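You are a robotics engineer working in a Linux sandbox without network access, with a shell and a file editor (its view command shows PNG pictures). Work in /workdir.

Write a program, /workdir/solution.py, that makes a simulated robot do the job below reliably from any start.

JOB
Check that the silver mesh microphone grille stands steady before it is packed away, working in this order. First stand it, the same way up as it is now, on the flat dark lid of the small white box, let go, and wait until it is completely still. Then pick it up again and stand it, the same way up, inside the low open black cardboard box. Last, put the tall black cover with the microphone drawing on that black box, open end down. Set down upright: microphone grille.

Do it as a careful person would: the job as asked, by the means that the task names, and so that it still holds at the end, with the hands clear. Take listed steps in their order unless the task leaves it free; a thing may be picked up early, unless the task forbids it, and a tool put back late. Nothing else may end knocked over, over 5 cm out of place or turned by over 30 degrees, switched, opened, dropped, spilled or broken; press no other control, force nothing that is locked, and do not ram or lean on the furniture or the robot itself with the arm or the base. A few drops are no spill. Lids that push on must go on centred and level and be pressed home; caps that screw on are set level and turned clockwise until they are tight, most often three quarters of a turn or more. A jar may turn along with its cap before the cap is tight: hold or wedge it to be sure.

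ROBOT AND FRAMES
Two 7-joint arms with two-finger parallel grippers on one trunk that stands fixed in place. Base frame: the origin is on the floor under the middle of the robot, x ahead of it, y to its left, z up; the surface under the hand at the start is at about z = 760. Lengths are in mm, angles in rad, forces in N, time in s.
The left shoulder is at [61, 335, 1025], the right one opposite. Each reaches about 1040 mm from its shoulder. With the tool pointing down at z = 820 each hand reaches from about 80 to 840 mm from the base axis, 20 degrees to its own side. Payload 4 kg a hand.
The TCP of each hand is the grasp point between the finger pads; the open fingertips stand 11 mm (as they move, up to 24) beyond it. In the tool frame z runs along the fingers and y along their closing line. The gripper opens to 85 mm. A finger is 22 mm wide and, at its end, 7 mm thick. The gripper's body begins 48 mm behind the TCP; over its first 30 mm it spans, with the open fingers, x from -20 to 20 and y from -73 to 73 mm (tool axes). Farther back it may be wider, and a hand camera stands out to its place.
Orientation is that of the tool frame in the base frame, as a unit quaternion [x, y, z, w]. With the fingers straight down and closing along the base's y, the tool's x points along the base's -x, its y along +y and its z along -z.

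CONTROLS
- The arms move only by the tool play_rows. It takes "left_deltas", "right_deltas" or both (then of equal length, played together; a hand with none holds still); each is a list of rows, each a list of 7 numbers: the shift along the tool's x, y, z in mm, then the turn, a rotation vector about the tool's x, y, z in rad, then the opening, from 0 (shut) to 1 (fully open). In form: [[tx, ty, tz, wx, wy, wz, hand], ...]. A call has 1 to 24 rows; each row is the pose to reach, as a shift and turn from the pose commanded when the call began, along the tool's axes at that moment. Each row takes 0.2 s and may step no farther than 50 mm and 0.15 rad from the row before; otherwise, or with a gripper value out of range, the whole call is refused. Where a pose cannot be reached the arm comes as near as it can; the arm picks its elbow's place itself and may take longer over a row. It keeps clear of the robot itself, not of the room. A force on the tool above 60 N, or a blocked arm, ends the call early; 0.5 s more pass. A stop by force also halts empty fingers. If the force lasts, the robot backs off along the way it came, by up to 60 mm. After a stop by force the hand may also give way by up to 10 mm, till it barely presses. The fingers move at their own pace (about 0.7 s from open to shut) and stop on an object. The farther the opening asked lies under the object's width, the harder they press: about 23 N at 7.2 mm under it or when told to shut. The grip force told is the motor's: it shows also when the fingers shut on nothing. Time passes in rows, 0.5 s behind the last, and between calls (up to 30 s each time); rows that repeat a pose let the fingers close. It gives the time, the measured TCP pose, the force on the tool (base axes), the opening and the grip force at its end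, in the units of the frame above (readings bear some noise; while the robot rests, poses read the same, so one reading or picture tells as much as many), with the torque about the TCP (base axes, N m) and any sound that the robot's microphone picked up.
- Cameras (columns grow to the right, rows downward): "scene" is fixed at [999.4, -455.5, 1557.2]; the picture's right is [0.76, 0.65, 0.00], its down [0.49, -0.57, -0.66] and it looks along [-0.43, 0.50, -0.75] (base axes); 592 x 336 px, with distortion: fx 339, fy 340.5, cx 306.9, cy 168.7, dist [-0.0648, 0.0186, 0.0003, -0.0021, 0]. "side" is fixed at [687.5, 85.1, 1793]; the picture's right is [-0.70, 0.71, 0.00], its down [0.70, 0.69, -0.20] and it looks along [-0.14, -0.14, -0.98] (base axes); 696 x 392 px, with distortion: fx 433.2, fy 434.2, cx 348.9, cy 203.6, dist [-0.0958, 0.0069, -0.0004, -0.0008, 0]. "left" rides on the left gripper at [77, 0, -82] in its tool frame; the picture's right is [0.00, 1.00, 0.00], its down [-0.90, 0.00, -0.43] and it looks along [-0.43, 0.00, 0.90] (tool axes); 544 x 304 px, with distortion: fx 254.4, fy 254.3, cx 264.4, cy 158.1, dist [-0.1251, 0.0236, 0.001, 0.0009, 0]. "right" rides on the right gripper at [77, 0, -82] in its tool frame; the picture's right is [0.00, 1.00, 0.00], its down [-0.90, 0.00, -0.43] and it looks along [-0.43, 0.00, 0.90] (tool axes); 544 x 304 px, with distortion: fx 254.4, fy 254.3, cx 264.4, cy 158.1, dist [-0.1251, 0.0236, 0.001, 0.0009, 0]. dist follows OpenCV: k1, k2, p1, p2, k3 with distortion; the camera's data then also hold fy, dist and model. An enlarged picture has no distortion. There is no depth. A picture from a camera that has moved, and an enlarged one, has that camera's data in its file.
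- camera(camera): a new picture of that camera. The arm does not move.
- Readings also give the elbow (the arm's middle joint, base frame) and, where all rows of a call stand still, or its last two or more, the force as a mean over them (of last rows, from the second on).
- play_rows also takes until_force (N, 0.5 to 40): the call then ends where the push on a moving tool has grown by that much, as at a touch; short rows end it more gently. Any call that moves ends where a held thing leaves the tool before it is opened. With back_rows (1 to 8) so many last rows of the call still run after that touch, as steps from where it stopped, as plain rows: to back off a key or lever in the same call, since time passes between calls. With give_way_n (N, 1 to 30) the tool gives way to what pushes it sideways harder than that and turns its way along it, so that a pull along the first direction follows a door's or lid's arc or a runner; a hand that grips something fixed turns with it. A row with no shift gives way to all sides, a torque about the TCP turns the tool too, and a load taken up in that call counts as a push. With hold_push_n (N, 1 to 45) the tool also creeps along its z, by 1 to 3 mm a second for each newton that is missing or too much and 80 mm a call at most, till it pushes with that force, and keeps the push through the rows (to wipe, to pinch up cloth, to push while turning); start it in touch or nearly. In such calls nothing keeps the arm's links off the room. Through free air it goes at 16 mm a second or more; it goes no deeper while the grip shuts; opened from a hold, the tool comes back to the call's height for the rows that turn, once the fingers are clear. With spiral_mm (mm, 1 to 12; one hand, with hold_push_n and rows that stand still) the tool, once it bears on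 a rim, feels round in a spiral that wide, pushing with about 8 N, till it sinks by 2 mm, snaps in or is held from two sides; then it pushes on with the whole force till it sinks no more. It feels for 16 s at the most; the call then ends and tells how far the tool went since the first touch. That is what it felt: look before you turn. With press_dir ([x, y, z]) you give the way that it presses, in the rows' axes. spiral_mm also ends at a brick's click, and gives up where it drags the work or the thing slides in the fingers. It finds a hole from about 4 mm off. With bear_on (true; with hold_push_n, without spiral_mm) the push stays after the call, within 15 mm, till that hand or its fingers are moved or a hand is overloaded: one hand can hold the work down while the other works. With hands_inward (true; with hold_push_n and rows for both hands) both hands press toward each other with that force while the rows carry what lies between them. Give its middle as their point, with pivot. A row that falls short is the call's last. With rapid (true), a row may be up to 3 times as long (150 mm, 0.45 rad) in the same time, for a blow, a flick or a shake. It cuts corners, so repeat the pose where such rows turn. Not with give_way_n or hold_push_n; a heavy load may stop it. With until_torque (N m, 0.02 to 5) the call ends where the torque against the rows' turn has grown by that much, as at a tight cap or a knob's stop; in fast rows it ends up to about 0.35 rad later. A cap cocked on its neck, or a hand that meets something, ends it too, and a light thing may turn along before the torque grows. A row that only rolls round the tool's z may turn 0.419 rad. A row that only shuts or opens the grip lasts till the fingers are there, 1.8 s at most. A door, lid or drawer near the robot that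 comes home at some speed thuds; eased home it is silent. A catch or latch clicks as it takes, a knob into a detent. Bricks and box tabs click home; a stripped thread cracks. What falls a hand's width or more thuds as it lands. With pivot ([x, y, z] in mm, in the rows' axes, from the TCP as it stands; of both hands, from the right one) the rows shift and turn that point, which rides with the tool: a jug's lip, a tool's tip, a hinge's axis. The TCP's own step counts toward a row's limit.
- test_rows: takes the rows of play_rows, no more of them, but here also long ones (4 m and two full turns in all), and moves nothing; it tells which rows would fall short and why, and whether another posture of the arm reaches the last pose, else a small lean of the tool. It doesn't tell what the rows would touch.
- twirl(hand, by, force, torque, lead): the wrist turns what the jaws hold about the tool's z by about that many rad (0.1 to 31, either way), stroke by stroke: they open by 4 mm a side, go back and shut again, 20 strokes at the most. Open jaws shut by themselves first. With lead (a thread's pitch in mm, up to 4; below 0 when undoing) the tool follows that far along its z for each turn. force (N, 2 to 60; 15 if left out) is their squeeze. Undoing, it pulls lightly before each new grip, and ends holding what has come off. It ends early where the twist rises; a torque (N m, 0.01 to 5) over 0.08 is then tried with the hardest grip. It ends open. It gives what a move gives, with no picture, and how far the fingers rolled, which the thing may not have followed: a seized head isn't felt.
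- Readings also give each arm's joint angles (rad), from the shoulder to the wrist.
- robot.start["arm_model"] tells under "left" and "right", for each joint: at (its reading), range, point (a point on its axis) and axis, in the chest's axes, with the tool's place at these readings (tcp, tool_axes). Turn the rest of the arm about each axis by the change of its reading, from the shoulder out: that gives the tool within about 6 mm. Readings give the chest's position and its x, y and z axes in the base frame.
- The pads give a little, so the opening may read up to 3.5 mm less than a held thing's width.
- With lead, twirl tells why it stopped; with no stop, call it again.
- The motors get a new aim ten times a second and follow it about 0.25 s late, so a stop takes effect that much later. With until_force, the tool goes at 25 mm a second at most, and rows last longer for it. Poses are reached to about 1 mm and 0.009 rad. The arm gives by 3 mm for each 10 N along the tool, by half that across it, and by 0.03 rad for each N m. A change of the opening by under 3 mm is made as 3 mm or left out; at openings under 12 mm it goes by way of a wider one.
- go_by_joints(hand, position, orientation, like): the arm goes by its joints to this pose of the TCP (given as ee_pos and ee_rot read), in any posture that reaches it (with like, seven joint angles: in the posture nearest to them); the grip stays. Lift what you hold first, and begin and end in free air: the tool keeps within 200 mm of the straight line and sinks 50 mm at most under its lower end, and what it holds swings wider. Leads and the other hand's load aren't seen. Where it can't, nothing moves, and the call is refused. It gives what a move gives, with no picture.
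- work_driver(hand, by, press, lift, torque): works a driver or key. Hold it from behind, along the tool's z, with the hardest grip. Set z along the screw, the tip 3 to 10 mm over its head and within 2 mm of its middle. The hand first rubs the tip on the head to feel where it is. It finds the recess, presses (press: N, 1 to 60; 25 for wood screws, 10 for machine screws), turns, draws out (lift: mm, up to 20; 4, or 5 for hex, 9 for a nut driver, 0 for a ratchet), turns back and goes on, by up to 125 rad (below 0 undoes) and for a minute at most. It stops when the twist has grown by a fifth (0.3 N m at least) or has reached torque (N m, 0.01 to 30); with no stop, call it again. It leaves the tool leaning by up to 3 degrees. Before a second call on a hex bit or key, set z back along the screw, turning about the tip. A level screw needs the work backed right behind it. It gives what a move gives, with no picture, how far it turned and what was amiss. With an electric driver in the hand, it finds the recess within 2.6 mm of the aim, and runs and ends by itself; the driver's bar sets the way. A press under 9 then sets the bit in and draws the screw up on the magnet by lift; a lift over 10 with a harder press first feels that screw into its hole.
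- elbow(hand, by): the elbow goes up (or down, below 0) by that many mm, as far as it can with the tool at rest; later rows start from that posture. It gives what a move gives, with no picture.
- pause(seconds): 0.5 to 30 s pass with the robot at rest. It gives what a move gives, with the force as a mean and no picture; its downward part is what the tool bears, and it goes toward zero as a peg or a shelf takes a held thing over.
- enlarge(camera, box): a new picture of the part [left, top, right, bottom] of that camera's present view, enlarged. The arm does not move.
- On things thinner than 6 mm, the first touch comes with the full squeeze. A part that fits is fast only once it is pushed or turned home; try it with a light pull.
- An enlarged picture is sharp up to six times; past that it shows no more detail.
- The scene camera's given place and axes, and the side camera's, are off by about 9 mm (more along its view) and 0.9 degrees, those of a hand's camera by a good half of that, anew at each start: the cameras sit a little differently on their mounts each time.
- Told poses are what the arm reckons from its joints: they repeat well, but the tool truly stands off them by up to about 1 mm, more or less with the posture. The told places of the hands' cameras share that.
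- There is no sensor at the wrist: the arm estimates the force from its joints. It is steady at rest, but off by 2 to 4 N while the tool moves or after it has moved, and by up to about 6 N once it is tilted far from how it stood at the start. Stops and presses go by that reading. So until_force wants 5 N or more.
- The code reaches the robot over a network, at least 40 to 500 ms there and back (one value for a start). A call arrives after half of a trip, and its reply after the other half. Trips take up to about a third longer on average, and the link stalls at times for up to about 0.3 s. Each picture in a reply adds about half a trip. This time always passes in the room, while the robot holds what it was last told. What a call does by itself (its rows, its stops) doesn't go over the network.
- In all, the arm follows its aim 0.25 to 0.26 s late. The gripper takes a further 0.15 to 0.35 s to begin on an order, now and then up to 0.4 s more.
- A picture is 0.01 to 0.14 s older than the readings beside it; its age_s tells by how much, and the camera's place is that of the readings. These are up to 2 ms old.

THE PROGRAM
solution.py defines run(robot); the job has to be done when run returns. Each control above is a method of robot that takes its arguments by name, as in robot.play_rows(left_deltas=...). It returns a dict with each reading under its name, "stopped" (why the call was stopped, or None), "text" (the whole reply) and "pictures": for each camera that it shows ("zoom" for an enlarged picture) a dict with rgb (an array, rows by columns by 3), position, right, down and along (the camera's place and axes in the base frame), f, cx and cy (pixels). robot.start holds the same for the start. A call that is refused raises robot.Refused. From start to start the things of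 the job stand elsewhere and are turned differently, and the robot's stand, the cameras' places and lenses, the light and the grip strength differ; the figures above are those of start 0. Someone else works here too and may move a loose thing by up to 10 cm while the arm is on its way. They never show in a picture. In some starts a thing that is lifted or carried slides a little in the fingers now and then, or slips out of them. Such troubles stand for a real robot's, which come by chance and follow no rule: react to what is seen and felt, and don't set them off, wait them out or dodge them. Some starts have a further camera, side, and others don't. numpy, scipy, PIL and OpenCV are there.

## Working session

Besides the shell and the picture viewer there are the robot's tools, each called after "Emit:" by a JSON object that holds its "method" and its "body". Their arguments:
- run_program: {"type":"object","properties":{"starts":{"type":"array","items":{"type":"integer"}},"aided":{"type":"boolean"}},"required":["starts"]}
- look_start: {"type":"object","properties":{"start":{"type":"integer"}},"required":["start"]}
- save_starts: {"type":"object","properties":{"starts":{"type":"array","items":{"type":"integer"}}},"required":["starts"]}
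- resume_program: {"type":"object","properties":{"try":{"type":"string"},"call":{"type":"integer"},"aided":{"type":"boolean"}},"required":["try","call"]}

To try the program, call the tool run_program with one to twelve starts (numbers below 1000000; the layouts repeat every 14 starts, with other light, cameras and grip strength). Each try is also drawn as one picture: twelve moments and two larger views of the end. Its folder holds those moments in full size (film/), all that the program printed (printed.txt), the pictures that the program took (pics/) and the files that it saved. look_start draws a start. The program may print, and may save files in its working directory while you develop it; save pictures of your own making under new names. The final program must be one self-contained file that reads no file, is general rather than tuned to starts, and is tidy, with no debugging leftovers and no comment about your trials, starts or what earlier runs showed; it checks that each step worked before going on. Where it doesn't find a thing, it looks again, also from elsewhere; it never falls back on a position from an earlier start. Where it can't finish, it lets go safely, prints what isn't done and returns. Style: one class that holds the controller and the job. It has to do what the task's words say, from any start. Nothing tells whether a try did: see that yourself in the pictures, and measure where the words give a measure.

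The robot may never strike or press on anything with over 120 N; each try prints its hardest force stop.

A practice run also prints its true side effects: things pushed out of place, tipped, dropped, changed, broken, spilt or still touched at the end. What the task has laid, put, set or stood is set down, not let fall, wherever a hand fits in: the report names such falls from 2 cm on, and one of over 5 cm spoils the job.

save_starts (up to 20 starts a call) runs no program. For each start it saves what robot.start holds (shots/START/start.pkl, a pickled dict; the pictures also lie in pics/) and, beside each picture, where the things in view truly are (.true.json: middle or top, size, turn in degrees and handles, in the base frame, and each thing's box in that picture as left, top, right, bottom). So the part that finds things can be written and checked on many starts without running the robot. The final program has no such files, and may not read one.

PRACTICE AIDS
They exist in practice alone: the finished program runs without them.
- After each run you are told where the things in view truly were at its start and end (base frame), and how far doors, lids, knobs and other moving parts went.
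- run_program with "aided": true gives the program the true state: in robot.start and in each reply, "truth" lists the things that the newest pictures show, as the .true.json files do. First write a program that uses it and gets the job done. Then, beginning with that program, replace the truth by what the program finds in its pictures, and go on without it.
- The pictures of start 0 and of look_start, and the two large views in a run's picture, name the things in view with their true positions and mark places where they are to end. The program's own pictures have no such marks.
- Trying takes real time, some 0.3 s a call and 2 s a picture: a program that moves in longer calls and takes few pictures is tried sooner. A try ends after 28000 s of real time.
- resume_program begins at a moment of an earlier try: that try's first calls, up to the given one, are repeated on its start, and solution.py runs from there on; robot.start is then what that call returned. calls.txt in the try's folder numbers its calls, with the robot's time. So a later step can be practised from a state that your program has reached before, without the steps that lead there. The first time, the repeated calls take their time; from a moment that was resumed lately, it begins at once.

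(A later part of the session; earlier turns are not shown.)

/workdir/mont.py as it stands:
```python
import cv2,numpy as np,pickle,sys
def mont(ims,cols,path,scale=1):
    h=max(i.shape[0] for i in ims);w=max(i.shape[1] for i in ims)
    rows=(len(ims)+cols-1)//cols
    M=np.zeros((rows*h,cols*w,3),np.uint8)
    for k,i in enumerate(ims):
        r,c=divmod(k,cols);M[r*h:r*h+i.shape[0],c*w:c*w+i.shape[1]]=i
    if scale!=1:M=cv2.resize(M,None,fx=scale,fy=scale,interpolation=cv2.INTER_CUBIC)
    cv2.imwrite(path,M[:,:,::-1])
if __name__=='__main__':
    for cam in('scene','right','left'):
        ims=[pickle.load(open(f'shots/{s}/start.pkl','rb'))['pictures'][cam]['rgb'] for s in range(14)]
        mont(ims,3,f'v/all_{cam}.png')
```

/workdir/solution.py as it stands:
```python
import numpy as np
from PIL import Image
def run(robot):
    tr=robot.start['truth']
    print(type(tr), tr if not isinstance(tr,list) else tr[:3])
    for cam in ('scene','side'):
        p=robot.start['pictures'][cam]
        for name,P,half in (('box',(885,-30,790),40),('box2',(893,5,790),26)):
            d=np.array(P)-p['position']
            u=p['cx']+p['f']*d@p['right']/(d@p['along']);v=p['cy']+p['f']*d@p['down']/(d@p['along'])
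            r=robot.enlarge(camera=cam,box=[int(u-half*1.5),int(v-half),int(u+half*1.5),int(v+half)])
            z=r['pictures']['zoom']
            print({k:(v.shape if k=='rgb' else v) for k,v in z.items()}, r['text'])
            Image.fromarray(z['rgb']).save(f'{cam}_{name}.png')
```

View /workdir/v/a.png

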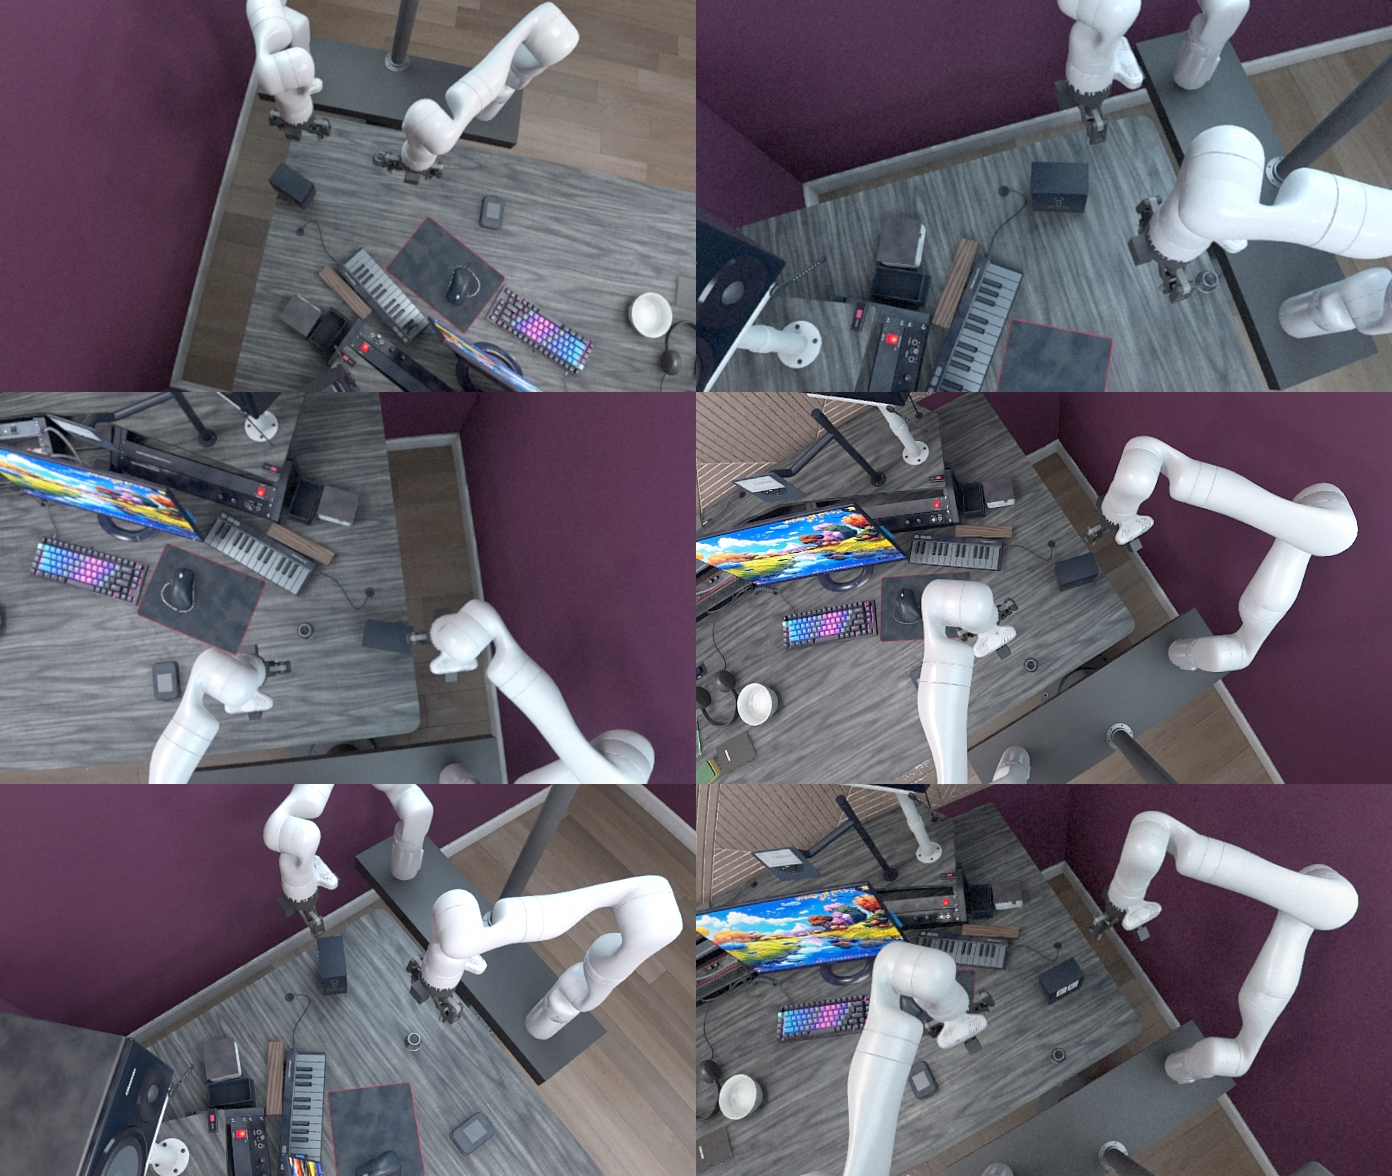

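```bash
cd /workdir; cat > lib.py <<'E'
import numpy as np,cv2,pickle,json,glob
from mont import mont
def start(s): return pickle.load(open(f'/workdir/shots/{s}/start.pkl','rb'))
def loadpic(path):
    p=json.load(open(path.replace('.png','.json')))
    p={k:(np.array(v) if isinstance(v,list) else v) for k,v in p.items()}
    p['rgb']=cv2.imread(path)[:,:,::-1].copy();return p
def KD(p):
    return np.array([[p['f'],0,p['cx']],[0,p.get('fy',p['f']),p['cy']],[0,0,1.]]),np.array(p.get('dist',np.zeros(5)),float)
def Rm(p): return np.array([p['right'],p['down'],p['along']])
def proj(p,P):
    K,D=KD(p);c=(np.atleast_2d(np.array(P,float))-p['position'])@Rm(p).T
    return cv2.projectPoints(c,np.zeros(3),np.zeros(3),K,D)[0][:,0]
def ray(p,uv):
    K,D=KD(p);n=cv2.undistortPoints(np.array(uv,float).reshape(-1,1,2),K,D)[:,0]
    d=np.c_[n,np.ones(len(n))]@Rm(p);return d/np.linalg.norm(d,axis=1)[:,None]
def atz(p,uv,z):
    d=ray(p,uv);return p['position']+d*((z-p['position'][2])/d[:,2])[:,None]
def tri(obs):
    A=np.zeros((3,3));b=np.zeros(3)
    for p,uv in obs:
        d=ray(p,uv)[0];M=np.eye(3)-np.outer(d,d);A+=M;b+=M@p['position']
    X=np.linalg.solve(A,b)
    return X.round(1),[np.round(proj(p,X)[0]-uv,1).tolist() for p,uv in obs]
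def gam(i,g=0.6): return (255*(i/255.)**g).astype(np.uint8)
def grid(i,s=2,step=50):
    o=cv2.resize(i,None,fx=s,fy=s,interpolation=cv2.INTER_CUBIC)
    for x in range(0,i.shape[1],step):
        cv2.putText(o,str(x),(int(x*s),10),0,0.35,(255,255,0),1)
        for y in range(0,i.shape[0],step): cv2.drawMarker(o,(int(x*s),int(y*s)),(255,255,0),cv2.MARKER_CROSS,5)
    for y in range(0,i.shape[0],step): cv2.putText(o,str(y),(0,int(y*s)),0,0.35,(255,255,0),1)
    return o
E
python3 -c "
from lib import *
a=[start(5)['pictures']['side'],start(3)['pictures']['side'],start(7)['pictures']['scene'],start(2)['pictures']['side'],start(3)['pictures']['scene'],start(0)['pictures']['scene']]
ims=[gam(a[0]['rgb'][0:260,0:400]),gam(a[1]['rgb'][0:260,0:400]),gam(a[2]['rgb'][0:336,0:400]),gam(a[3]['rgb'][60:392,0:400])]
mont([grid(i,2) for i in ims],2,'v/a.png')"
```

```text
(no output)
```

View /workdir/v/a.png

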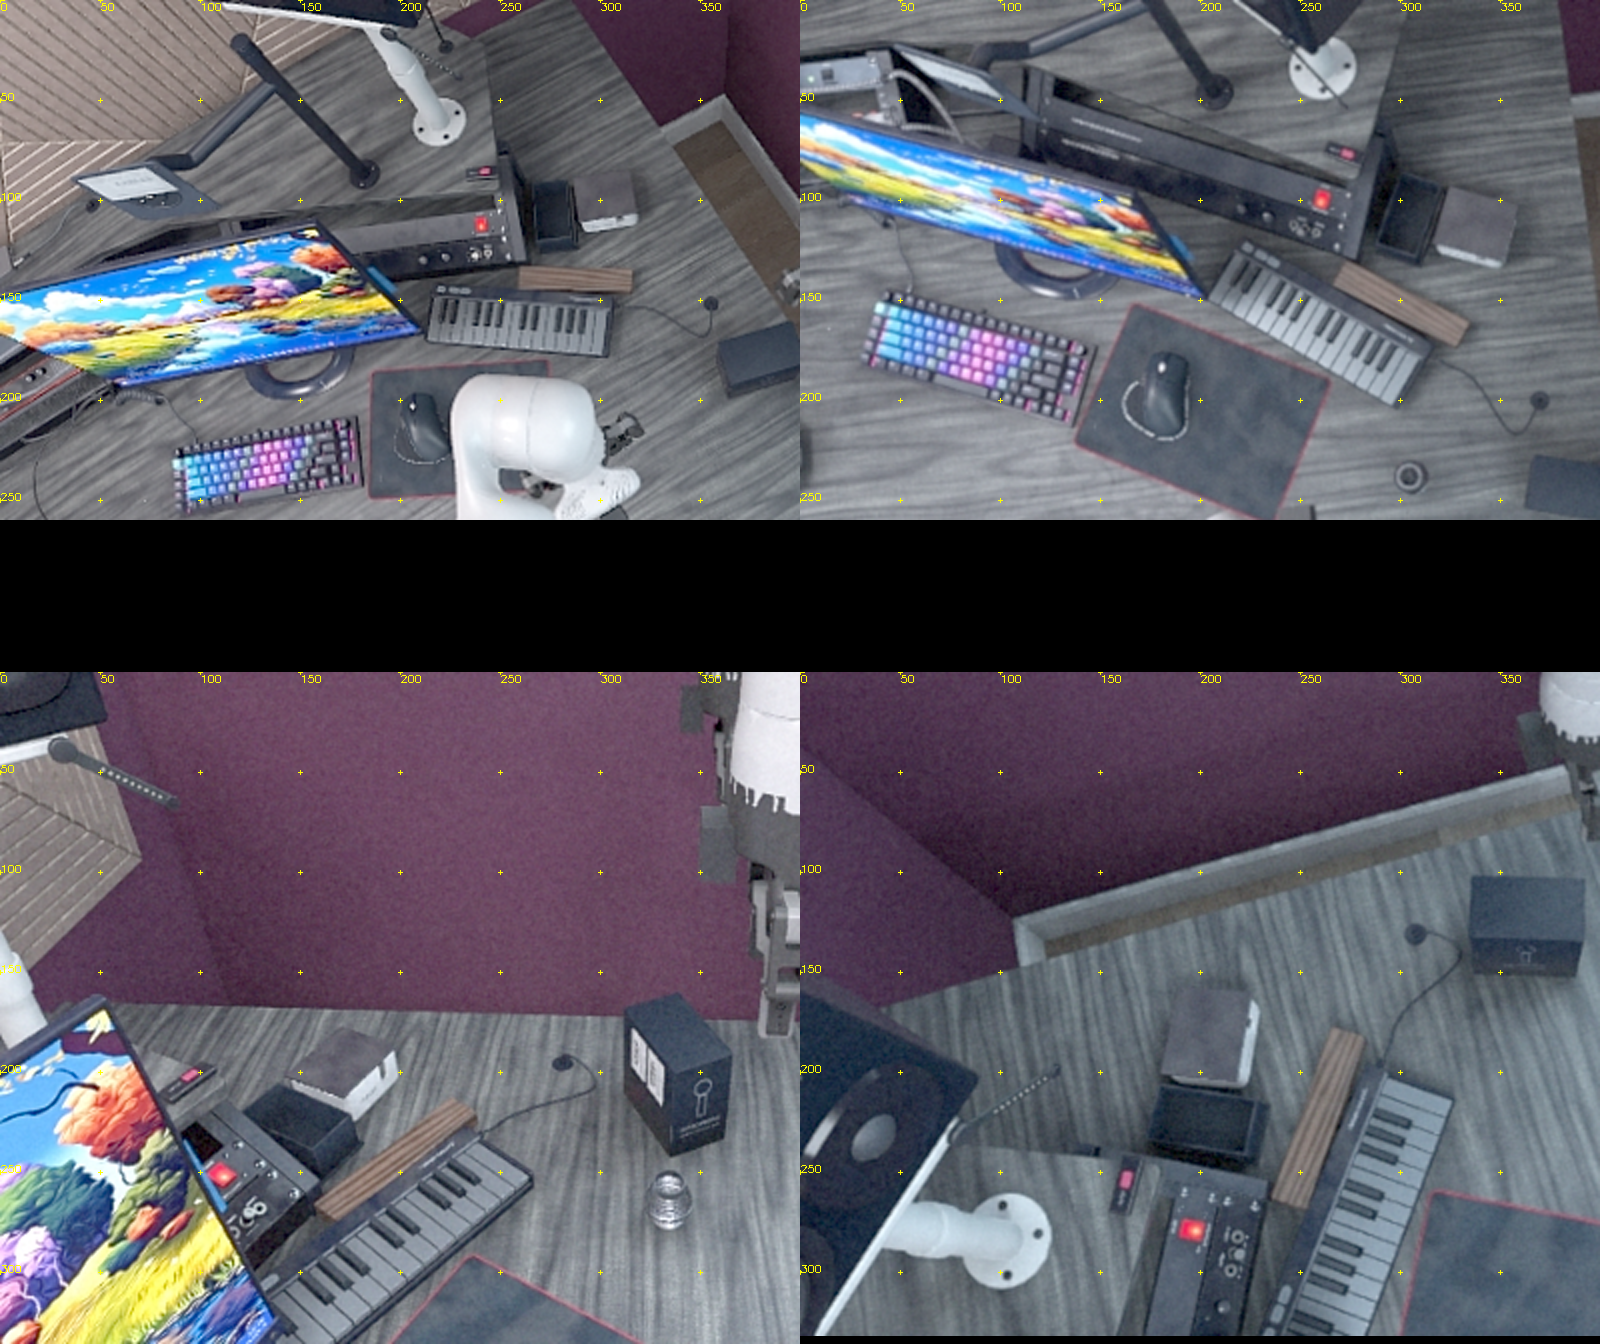

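```bash
cd /workdir; python3 -c "
from lib import *
a=[start(5)['pictures']['side'],start(3)['pictures']['side'],start(7)['pictures']['scene'],start(2)['pictures']['side']]
def T(n,*o): print(n,tri([(a[k],np.array([x%800/2,(y%672)/2+(60 if k==3 else 0)])) for k,x,y in o]))
T('mon bottom right',(0,424,331),(1,1205,297),(2,283,1322))
T('mon top right',(0,322,220),(1,1137,187),(2,103,995))
T('rod tip',(0,461,77),(1,1346,105),(2,177,803),(3,1057,1071))
T('rod base',(0,390,34),(2,62,750),(3,952,1137))
T('power',(0,481,223),(1,1322,199),(2,221,1175),(3,1192,1230))
T('mute',(0,486,172),(1,1347,154),(2,190,1077),(3,1127,1177))
T('rack front corner',(0,537,262),(1,1358,265),(2,318,1181),(3,1267,1180))
T('room corner',(0,724,96),(3,1014,919))
p=start(0)['pictures']['right']
print(atz(p,[[165,50],[180,190]],0))
"
```

```text
mon bottom right (array([798.4, 290.8, 850.6]), [[-0.3, 1.3], [-0.5, -3.9], [5.3, -0.6]])
mon top right (array([ 845.6,  269.4, 1158.8]), [[-0.8, 0.2], [-1.4, -3.6], [7.9, 1.2]])
rod tip (array([ 897.1,   38.2, 1183.2]), [[0.5, 3.2], [-1.9, -3.7], [8.4, -0.2], [-6.9, 1.4]])
rod base (array([ 949.1,   84.5, 1244.7]), [[-0.4, 1.4], [7.1, 0.2], [-7.8, 3.4]])
power (array([920.1, 123.2, 835.1]), [[0.4, 2.7], [-1.3, -3.4], [7.5, -1.9], [-5.0, 2.0]])
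mute (array([948.9,  71.5, 915.4]), [[0.2, 2.4], [-0.7, -3.4], [8.5, -1.7], [-5.3, 3.2]])
rack front corner (array([839.7,  83. , 782.8]), [[-2.7, 1.9], [0.4, -5.3], [10.1, -0.2], [-2.9, -0.5]])
room corner (array([1299.4, -624.9,  184. ]), [[-1.1, 2.3], [-2.7, -2.8]])
[[ 381.95442249 -634.55745274    0.        ]
 [1136.09956497 -662.33486311    0.        ]]
```

```bash
cd /workdir; cat > kin.py <<'E'
import numpy as np
from scipy.spatial.transform import Rotation as Rot
def attitude(az,tilt):
    a,t=np.radians([az,tilt]);ca,sa,ct,st=np.cos(a),np.sin(a),np.cos(t),np.sin(t)
    x=np.array([ct*ca,ct*sa,st]);z=np.array([st*ca,st*sa,-ct])
    return np.column_stack([x,np.cross(z,x),z])
def rod(axis,a):
    x,y,z=axis;K=np.array([[0,-z,y],[z,0,-x],[-y,x,0]])
    return np.eye(3)+np.sin(a)*K+(1-np.cos(a))*K@K
class Arm:
    def __init__(s,start,hand):
        m=start['arm_model'][hand];C=np.array(start['chest axes']).T;c=np.array(start['chest position'])
        s.q0=np.array(m['at']);s.lim=np.array(m['range']);s.pt=np.array(m['point'])@C.T+c
        s.ax=np.array(m['axis'])@C.T;s.ax/=np.linalg.norm(s.ax,axis=1)[:,None]
        s.tcp=C@np.array(m['tcp'])+c;s.R=C@np.array(m['tool_axes']).T
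    def fk(s,q):
        R=np.eye(3);t=np.zeros(3);P=[];A=[]
        for i in range(7):
            p=R@s.pt[i]+t;a=R@s.ax[i];P.append(p);A.append(a)
            Q=rod(a,q[i]-s.q0[i]);R=Q@R;t=Q@(t-p)+p
        return R@s.tcp+t,R@s.R,np.array(P),np.array(A)
    def ik(s,p,R,q,n=100):
        q=np.array(q,float)
        for k in range(n):
            x,M,P,A=s.fk(q)
            e=np.r_[(p-x)/300,Rot.from_matrix(R@M.T).as_rotvec()]
            if np.linalg.norm(e)<1e-3:return q,True
            J=np.vstack([np.cross(A,x-P).T/300,A.T])
            d=J.T@np.linalg.solve(J@J.T+1e-3*np.eye(6),e)
            q=np.clip(q+d*min(1,0.3/np.abs(d).max()),s.lim[:,0]+.03,s.lim[:,1]-.03)
        return q,False
E
python3 -c "
from kin import *;from lib import *
np.set_printoptions(precision=2,suppress=True,linewidth=150)
d=start(0);L=Arm(d,'left');Rr=Arm(d,'right')
print(np.linalg.norm(L.pt[3]-L.pt[1]),np.linalg.norm(L.pt[5]-L.pt[3]),np.linalg.norm(L.tcp-L.pt[5]))
for s in (1,5,13):
    e=start(s);print(L.fk(e['left_joint angles'])[0]-e['left_ee_pos'],Rr.fk(e['right_joint angles'])[0]-e['right_ee_pos'])
q0=L.q0.copy();q0[6]-=3.14
for nm,P in (('box',(893,5,825)),('far',(943,-45,825)),('far2',(943,-95,825)),('white',(918,-138,870)),('white hi',(918,-138,950)),('cover',(943-36,-45+17,870)),('coverhi',(943-36,-45+17,960))):
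  for t in (35,40,45,50,55,60):
    q,ok=L.ik(np.array(P,float),attitude(-25,t),q0);print(nm,t,ok,q,L.fk(q)[2][5])
"
```

```text
420.7971608353504 314.43386260495606 309.50085621855914
[-0.63  0.04 -0.13] [-0.52  0.51 -0.41]
[-0.55  0.   -0.04] [-0.28  0.09 -0.27]
[-0.19  0.31 -0.37] [-0.22  0.33 -0.28]
box 35 True [ 0.28  1.35 -0.47  0.41  0.48  0.82 -0.03] [ 732.23   80.24 1078.55]
box 40 True [ 0.24  1.28 -0.45  0.64  0.54  0.59 -0.13] [ 712.67   89.39 1062.09]
box 45 True [ 0.22  1.23 -0.4   0.8   0.59  0.39 -0.23] [ 694.81   97.68 1043.92]
box 50 True [ 0.23  1.2  -0.31  0.93  0.67  0.19 -0.38] [ 678.26  105.37 1024.03]
box 55 True [ 0.29  1.18 -0.13  1.03  0.69 -0.02 -0.54] [ 663.38  112.29 1002.65]
box 60 True [ 0.41  1.18  0.15  1.11  0.62 -0.24 -0.68] [650.15 118.48 979.92]
far 35 False [ 0.43  1.67 -0.23  0.06  0.17  1.43  0.14] [719.52  20.   932.09]
far 40 False [ 0.43  1.64 -0.32  0.06  0.25  1.11  0.13] [723.41  21.15 960.7 ]
far 45 False [ 0.42  1.61 -0.49  0.06  0.41  0.87  0.11] [725.74  22.47 982.72]
far 50 True [ 0.32  1.44 -0.5   0.36  0.59  0.51 -0.11] [ 728.23   55.42 1023.98]
far 55 True [ 0.29  1.39 -0.43  0.55  0.69  0.29 -0.29] [ 713.35   62.34 1002.6 ]
far 60 True [ 0.32  1.36 -0.24  0.68  0.77  0.09 -0.53] [700.22  68.42 979.88]
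far2 35 False [ 0.49  1.78 -0.2   0.06  0.16  2.01  0.24] [687.36 -12.58 855.3 ]
far2 40 False [ 0.49  1.69 -0.24  0.06  0.21  1.25  0.08] [699.49 -17.08 923.69]
far2 45 False [ 0.47  1.61 -0.34  0.06  0.31  0.93  0.04] [709.88  -9.68 981.54]
far2 50 False [ 0.4   1.49 -0.48  0.21  0.54  0.6  -0.08] [ 720.27   17.11 1030.81]
far2 55 True [ 0.4   1.5  -0.47  0.29  0.66  0.43 -0.22] [ 713.35   12.35 1002.59]
far2 60 True [ 0.39  1.44 -0.32  0.48  0.79  0.22 -0.49] [700.21  18.44 979.87]
white 35 False [ 0.55  1.74 -0.16  0.06  0.17  2.01  0.17] [673.44 -48.05 881.77]
white 40 False [ 0.55  1.64 -0.2   0.06  0.22  1.34  0.01] [681.18 -56.27 957.19]
white 45 False [ 0.53  1.55 -0.27  0.06  0.31  1.01 -0.04] [ 689.03  -49.37 1021.2 ]
white 50 False [ 0.52  1.53 -0.42  0.06  0.49  0.78 -0.1 ] [ 691.72  -44.36 1043.05]
white 55 True [ 0.47  1.42 -0.4   0.33  0.68  0.49 -0.34] [ 688.34  -30.65 1047.6 ]
white 60 True [ 0.47  1.36 -0.25  0.52  0.79  0.27 -0.6 ] [ 675.21  -24.57 1024.88]
white hi 35 False [ 0.54  1.69 -0.13  0.06  0.14  2.01  0.15] [681.12 -47.34 917.5 ]
white hi 40 False [ 0.55  1.58 -0.18  0.06  0.21  1.85  0.11] [ 682.1   -59.94 1000.41]
white hi 45 False [ 0.53  1.43 -0.21  0.06  0.25  1.16 -0.03] [ 688.34  -41.2  1108.56]
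white hi 50 False [ 0.53  1.43 -0.34  0.06  0.4   0.92 -0.07] [ 686.72  -43.22 1111.34]
white hi 55 True [ 0.49  1.37 -0.45  0.18  0.62  0.66 -0.21] [ 688.32  -30.62 1127.57]
white hi 60 True [ 0.45  1.28 -0.34  0.47  0.72  0.41 -0.44] [ 675.15  -24.48 1104.82]
cover 35 False [ 0.39  1.44 -0.33  0.06  0.29  1.13  0.07] [ 732.92   47.14 1106.97]
cover 40 True [ 0.33  1.35 -0.48  0.31  0.5   0.82 -0.05] [ 726.79   56.31 1107.11]
cover 45 True [ 0.28  1.26 -0.45  0.58  0.56  0.57 -0.17] [ 708.61   64.81 1088.84]
cover 50 True [ 0.27  1.22 -0.39  0.75  0.62  0.37 -0.29] [ 692.27   72.38 1069.02]
cover 55 True [ 0.29  1.19 -0.28  0.87  0.7   0.17 -0.46] [ 677.34   79.33 1047.62]
cover 60 True [ 0.37  1.16 -0.03  0.97  0.71 -0.05 -0.66] [ 664.22   85.41 1024.9 ]
coverhi 35 False [ 0.42  1.45 -0.2   0.06  0.17  1.49  0.1 ] [ 726.55   29.39 1095.39]
coverhi 40 False [ 0.41  1.39 -0.38  0.06  0.34  1.16  0.08] [ 722.21   36.07 1145.79]
coverhi 45 True [ 0.3   1.2  -0.48  0.43  0.5   0.77 -0.08] [ 708.76   64.71 1178.88]
coverhi 50 True [ 0.27  1.13 -0.45  0.65  0.56  0.55 -0.19] [ 692.23   72.4  1159.  ]
coverhi 55 True [ 0.26  1.09 -0.39  0.81  0.61  0.35 -0.31] [ 677.38   79.33 1137.62]
coverhi 60 True [ 0.28  1.06 -0.26  0.93  0.69  0.15 -0.47] [ 664.21   85.44 1114.87]
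```

```bash
cd /workdir; cat > base.py <<'E'
import numpy as np
from scipy.spatial.transform import Rotation as Rot
from PIL import Image
np.set_printoptions(precision=2,suppress=True,linewidth=150)
def attitude(az,tilt):
    a,t=np.radians([az,tilt]);ca,sa,ct,st=np.cos(a),np.sin(a),np.cos(t),np.sin(t)
    x=np.array([ct*ca,ct*sa,st]);z=np.array([st*ca,st*sa,-ct])
    return np.column_stack([x,np.cross(z,x),z])
class B:
    def __init__(s,robot):
        s.r=robot;s.st=dict(robot.start);s.g={h:min(1,s.st[h+'_grip_width']/85) for h in('left','right')}
    def up(s,r):
        s.st.update(r);return r
    def pose(s,h): return np.array(s.st[h+'_ee_pos']),Rot.from_quat(s.st[h+'_ee_rot']).as_matrix()
    def move(s,h,p,R=None,step=40,g=None,**k):
        if g is not None:s.g[h]=g
        while True:
            p0,R0=s.pose(h);R1=R0 if R is None else R
            d=R0.T@(np.array(p,float)-p0);w=Rot.from_matrix(R0.T@R1).as_rotvec()
            n=int(max(1,np.ceil(np.linalg.norm(d)/step),np.ceil(np.linalg.norm(w)/.14)))
            rows=[[*(d*i/n),*(w*i/n),s.g[h]] for i in range(1,min(n,24)+1)]
            r=s.up(s.r.play_rows(**{h+'_deltas':[[float(x) for x in a] for a in rows]},**k))
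            if n<=24 or r['stopped']:break
        print(h,'t',r['time_s'],'err',s.pose(h)[0]-p,np.degrees(Rot.from_matrix(s.pose(h)[1]@R1.T).as_rotvec()),r['stopped'],'F',r.get(h+'_ft_force'),'w',r.get(h+'_grip_width'),r.get(h+'_grasp_force'),r.get(h+'_joint angles'),list(r.get('pictures',{})))
        return r
    def joints(s,h,p,R,like=None):
        k={} if like is None else {'like':[float(x) for x in like]}
        r=s.up(s.r.go_by_joints(hand=h,position=[float(x) for x in p],orientation=Rot.from_matrix(R).as_quat().tolist(),**k))
        print(h,'J t',r['time_s'],'err',s.pose(h)[0]-p,r['stopped'],r.get(h+'_joint angles'))
        return r
    def cam(s,c): return s.r.camera(camera=c)['pictures'][c]
    def zoom(s,c,P,half):
        p=s.cam(c);d=np.array(P)-p['position']
        u=p['cx']+p['f']*d@p['right']/(d@p['along']);v=p['cy']+p['f']*d@p['down']/(d@p['along'])
        H,W=p['rgb'].shape[:2];hw=half*W/H
        u=np.clip(u,hw,W-hw);v=np.clip(v,half,H-half)
        return s.r.enlarge(camera=c,box=[int(u-hw),int(v-half),int(u+hw),int(v+half)])['pictures']['zoom']
E
cat base.py > solution.py; cat >> solution.py <<'E'
def run(robot):
    b=B(robot)
    r=b.move('left',[438,139,1100],attitude(90,0))
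    print(r['text'])
    b.move('left',[438,139,1050],attitude(0,10))
    b.move('left',[440,130,900],attitude(-80,70))
    b.zoom('left',[462,9,787],45)
    b.move('left',[440,170,850],attitude(-80,85))
    b.zoom('left',[462,9,787],45)
    b.zoom('scene',[440,190,870],45)
    b.zoom('side',[440,190,870],55)
    b.move('left',[440,170,1000],attitude(-40,55))
    b.move('left',[700,80,960],attitude(-25,55))
    b.zoom('left',[893,5,800],70)
    b.move('left',[820,30,930],attitude(-25,55))
    b.zoom('left',[893,5,800],80)
    b.zoom('scene',[780,50,980],55)
    b.move('left',[880,10,900],attitude(-25,55))
    b.zoom('left',[893,5,800],90)
    b.zoom('scene',[850,20,900],50)
    b.move('left',[820,-60,920],attitude(-10,60))
    b.move('left',[600,50,1000],attitude(-25,55))
E
```

```text
(no output)
```

Emit:
{"method": "run_program", "body": {"starts": [0], "aided": true}}

```text
start 0: the program ran to its end; ended at 31 s after 28 calls; force stops 0; side effects: none; picture: runs/003_start0/film.png
truly, at the start (base frame, mm): microphone grille middle [462.0, 9.0, 787.0], turned -81.0 degrees; cable box lid middle [868.0, -88.0, 807.0], turned -112.0 degrees; microphone box top [893.0, 5.0, 764.0], turned -115.0 degrees; microphone box lid middle [480.0, -93.0, 823.0], turned -113.0 degrees; microphone box middle [893.0, 5.0, 785.0], turned -115.0 degrees; top c piano key middle [662.0, 46.0, 783.0], turned to -0.0 degrees (shut 0.0, open 4.0); high b piano key middle [671.0, 63.0, 783.0], turned to -0.0 degrees (shut 0.0, open 4.0); high a piano key middle [681.0, 83.0, 783.0], turned to -0.0 degrees (shut 0.0, open 4.0); high g piano key middle [693.0, 100.0, 783.0], turned to -0.0 degrees (shut 0.0, open 4.0); music keyboard cord middle [621.0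, -87.0, 768.0]; high a sharp piano key middle [697.0, 58.0, 787.0], turned to -0.0 degrees (shut 0.0, open 4.0); high f piano key middle [709.0, 114.0, 783.0], turned to -0.0 degrees (shut 0.0, open 4.0); high g sharp piano key middle [710.0, 75.0, 787.0], turned to -0.0 degrees (shut 0.0, open 4.0); high e piano key middle [720.0, 129.0, 783.0], turned to -0.0 degrees (shut 0.0, open 4.0); high f sharp piano key middle [722.0, 91.0, 787.0], turned to -0.0 degrees (shut 0.0, open 4.0); sticky note middle [834.0, 301.0, 1002.0], turned -112.0 degrees
truly, at the end (base frame, mm): microphone grille middle [462.0, 9.0, 787.0], turned -81.0 degrees; cable box lid middle [868.0, -88.0, 807.0], turned -112.0 degrees; microphone box top [893.0, 5.0, 764.0], turned -115.0 degrees; microphone box lid middle [480.0, -93.0, 823.0], turned -113.0 degrees; microphone box middle [893.0, 5.0, 785.0], turned -115.0 degrees; top c piano key middle [662.0, 46.0, 783.0], turned to -0.0 degrees (shut 0.0, open 4.0); high b piano key middle [671.0, 63.0, 783.0], turned to -0.0 degrees (shut 0.0, open 4.0); high a piano key middle [681.0, 83.0, 783.0], turned to -0.0 degrees (shut 0.0, open 4.0); high a sharp piano key middle [697.0, 58.0, 787.0], turned to -0.0 degrees (shut 0.0, open 4.0); high g sharp piano key middle [710.0, 75.0, 787.0], turned to -0.0 degrees (shut 0.0, open 4.0); high g piano key middle [693.0, 100.0, 783.0], turned to -0.0 degrees (shut 0.0, open 4.0); high f sharp piano key middle [722.0, 91.0, 787.0], turned to -0.0 degrees (shut 0.0, open 4.0); high f piano key middle [709.0, 114.0, 783.0], turned to -0.0 degrees (shut 0.0, open 4.0); high e piano key middle [720.0, 129.0, 783.0], turned to -0.0 degrees (shut 0.0, open 4.0); high d sharp piano key middle [746.0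, 124.0, 787.0], turned to -0.0 degrees (shut 0.0, open 4.0); music keyboard cord middle [621.0, -87.0, 768.0]
truly, parts that move: top c piano key turns from 0 (shut) to 4 (open) degrees: -0 at the start, -0 to -0 on the way, -0 at the end; high b piano key turns from 0 (shut) to 4 (open) degrees: -0 at the start, -0 to -0 on the way, -0 at the end; high a piano key turns from 0 (shut) to 4 (open) degrees: -0 at the start, -0 to -0 on the way, -0 at the end; high g piano key turns from 0 (shut) to 4 (open) degrees: -0 at the start, -0 to -0 on the way, -0 at the end; high a sharp piano key turns from 0 (shut) to 4 (open) degrees: -0 at the start, -0 to -0 on the way, -0 at the end; high f piano key turns from 0 (shut) to 4 (open) degrees: -0 at the start, -0 to -0 on the way, -0 at the end; high g sharp piano key turns from 0 (shut) to 4 (open) degrees: -0 at the start, -0 to -0 on the way, -0 at the end; high e piano key turns from 0 (shut) to 4 (open) degrees: -0 at the start, -0 to -0 on the way, -0 at the end
left t 3.1 err [0.  0.3 3. ] [-0.16 -0.16 13.65] None F [1.6, 0.4, -0.1] w 85.1 0.0 [-0.201, 0.986, -2.002, 1.346, 1.026, 2.049, 3.061] []
time_s: 3.1
left_ee_pos: [438.0, 139.3, 1103.0]
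left_ee_rot: [0.618, 0.786, 0.0, 0.002]
left_ft_force: [1.6, 0.4, -0.1]
left_wrist_torque: [-0.04, 0.14, 0.18]
left_grip_width: 85.1
left_grasp_force: 0.0
left_joint angles: [-0.201, 0.986, -2.002, 1.346, 1.026, 2.049, 3.061]
left_elbow: [398.1, 413.0, 1262.0]
left hand out of reach, approached as far as the arm can: row 11 (row 11: joint 6, 7 at its end (1 is at the shoulder); short by 1.0 mm and 0.105 rad)
right_ee_pos: [424.1, -177.8, 1139.1]
right_ee_rot: [0.0, 1.0, 0.001, 0.001]
right_ft_force: [-0.4, -0.6, 0.0]
right_wrist_torque: [-0.01, -0.06, -0.06]
right_grip_width: 85.1
right_grasp_force: 0.0
right_joint angles: [-0.079, 0.243, -0.634, 1.33, 0.141, 1.611, 2.608]
right_elbow: [157.3, -344.1, 1433.8]
left joints allow a turn about the tool's z of: [0.0, -6.283]
chest position: [-0.1, 0.1, 1024.7]
chest axes: [[1.0, 0.0, 0.0], [0.0, 1.0, 0.0], [0.0, 0.0, 1.0]]
left t 4.1 err [-1.1 -0.7 53. ] [ -9.17   7.11 103.34] None F [1.3, 0.4, 0.0] w 85.1 0.1 [-0.197, 0.983, -1.998, 1.346, 1.023, 2.047, 3.06] []
left t 9.5 err [ 0.  -0.3  0.1] [-0.13 -0.01 -0.1 ] None F [2.1, 3.7, -1.0] w 85.1 0.1 [-1.033, 1.436, -1.318, 2.189, 0.333, 0.251, 1.354] []
left t 11.6 err [-0.2  0.5 -0.3] [-0.25 -0.34 -0.02] None F [3.0, 3.3, 0.0] w 85.1 0.0 [-1.237, 1.895, -1.292, 2.042, 0.428, 0.527, 1.611] []
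left t 16.5 err [ 0.7 -0.6 -0.5] [ 0.49  0.22 -0.01] None F [3.1, 3.3, -0.9] w 85.1 0.1 [-1.215, 0.445, -1.538, 2.506, 0.084, -0.239, 0.497] []
left t 18.7 err [ 0.5 -1.1  0.6] [-0.18  0.39 -0.27] None F [1.6, 3.8, -0.5] w 85.1 0.0 [0.003, 0.641, -0.483, 1.836, -0.476, -0.274, 0.71] []
left t 21.2 err [-0.1  0.   0.4] [ 0.04 -0.08 -0.37] None F [1.9, 3.9, -0.8] w 85.1 0.0 [0.23, 0.867, -0.213, 1.379, -0.565, -0.063, 0.74] []
left t 24.1 err [0.  0.2 1.1] [ 0.12 -0.15  0.21] None F [2.6, 5.0, -0.9] w 85.1 0.1 [0.321, 1.028, -0.056, 1.098, -0.602, 0.073, 0.688] []
left t 27.7 err [1.3 0.6 0.1] [-0.2  -0.21  0.22] None F [2.3, 5.2, -0.8] w 85.1 0.1 [0.937, 1.068, 0.717, 1.237, -1.012, 0.037, 0.307] []
left t 30.7 err [ 0.2 -0.8 -0.2] [0.32 0.07 0.16] None F [2.0, 3.1, -1.0] w 85.1 0.2 [0.447, 0.374, -0.082, 2.063, -0.353, -0.267, 0.318] []
```

```bash
cd /workdir; ls runs/003_start0/pics | grep png | tr '\n' ' '; python3 -c "
from lib import *
f=sorted(glob.glob('runs/003_start0/pics/*.png'))[4:]
ims=[gam(loadpic(x)['rgb'],.7) for x in f]
mont(ims[:8],2,'v/a.png',1.2);mont(ims[8:],2,'v/b.png',1.3)"
```

```text
000_left.png 000_right.png 000_scene.png 000_side.png 005_left.png 006_zoom.png 008_left.png 009_zoom.png 010_scene.png 011_zoom.png 012_side.png 013_zoom.png 017_left.png 018_zoom.png 020_left.png 021_zoom.png 022_scene.png 023_zoom.png 025_left.png 026_zoom.png 027_scene.png 028_zoom.png 
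```

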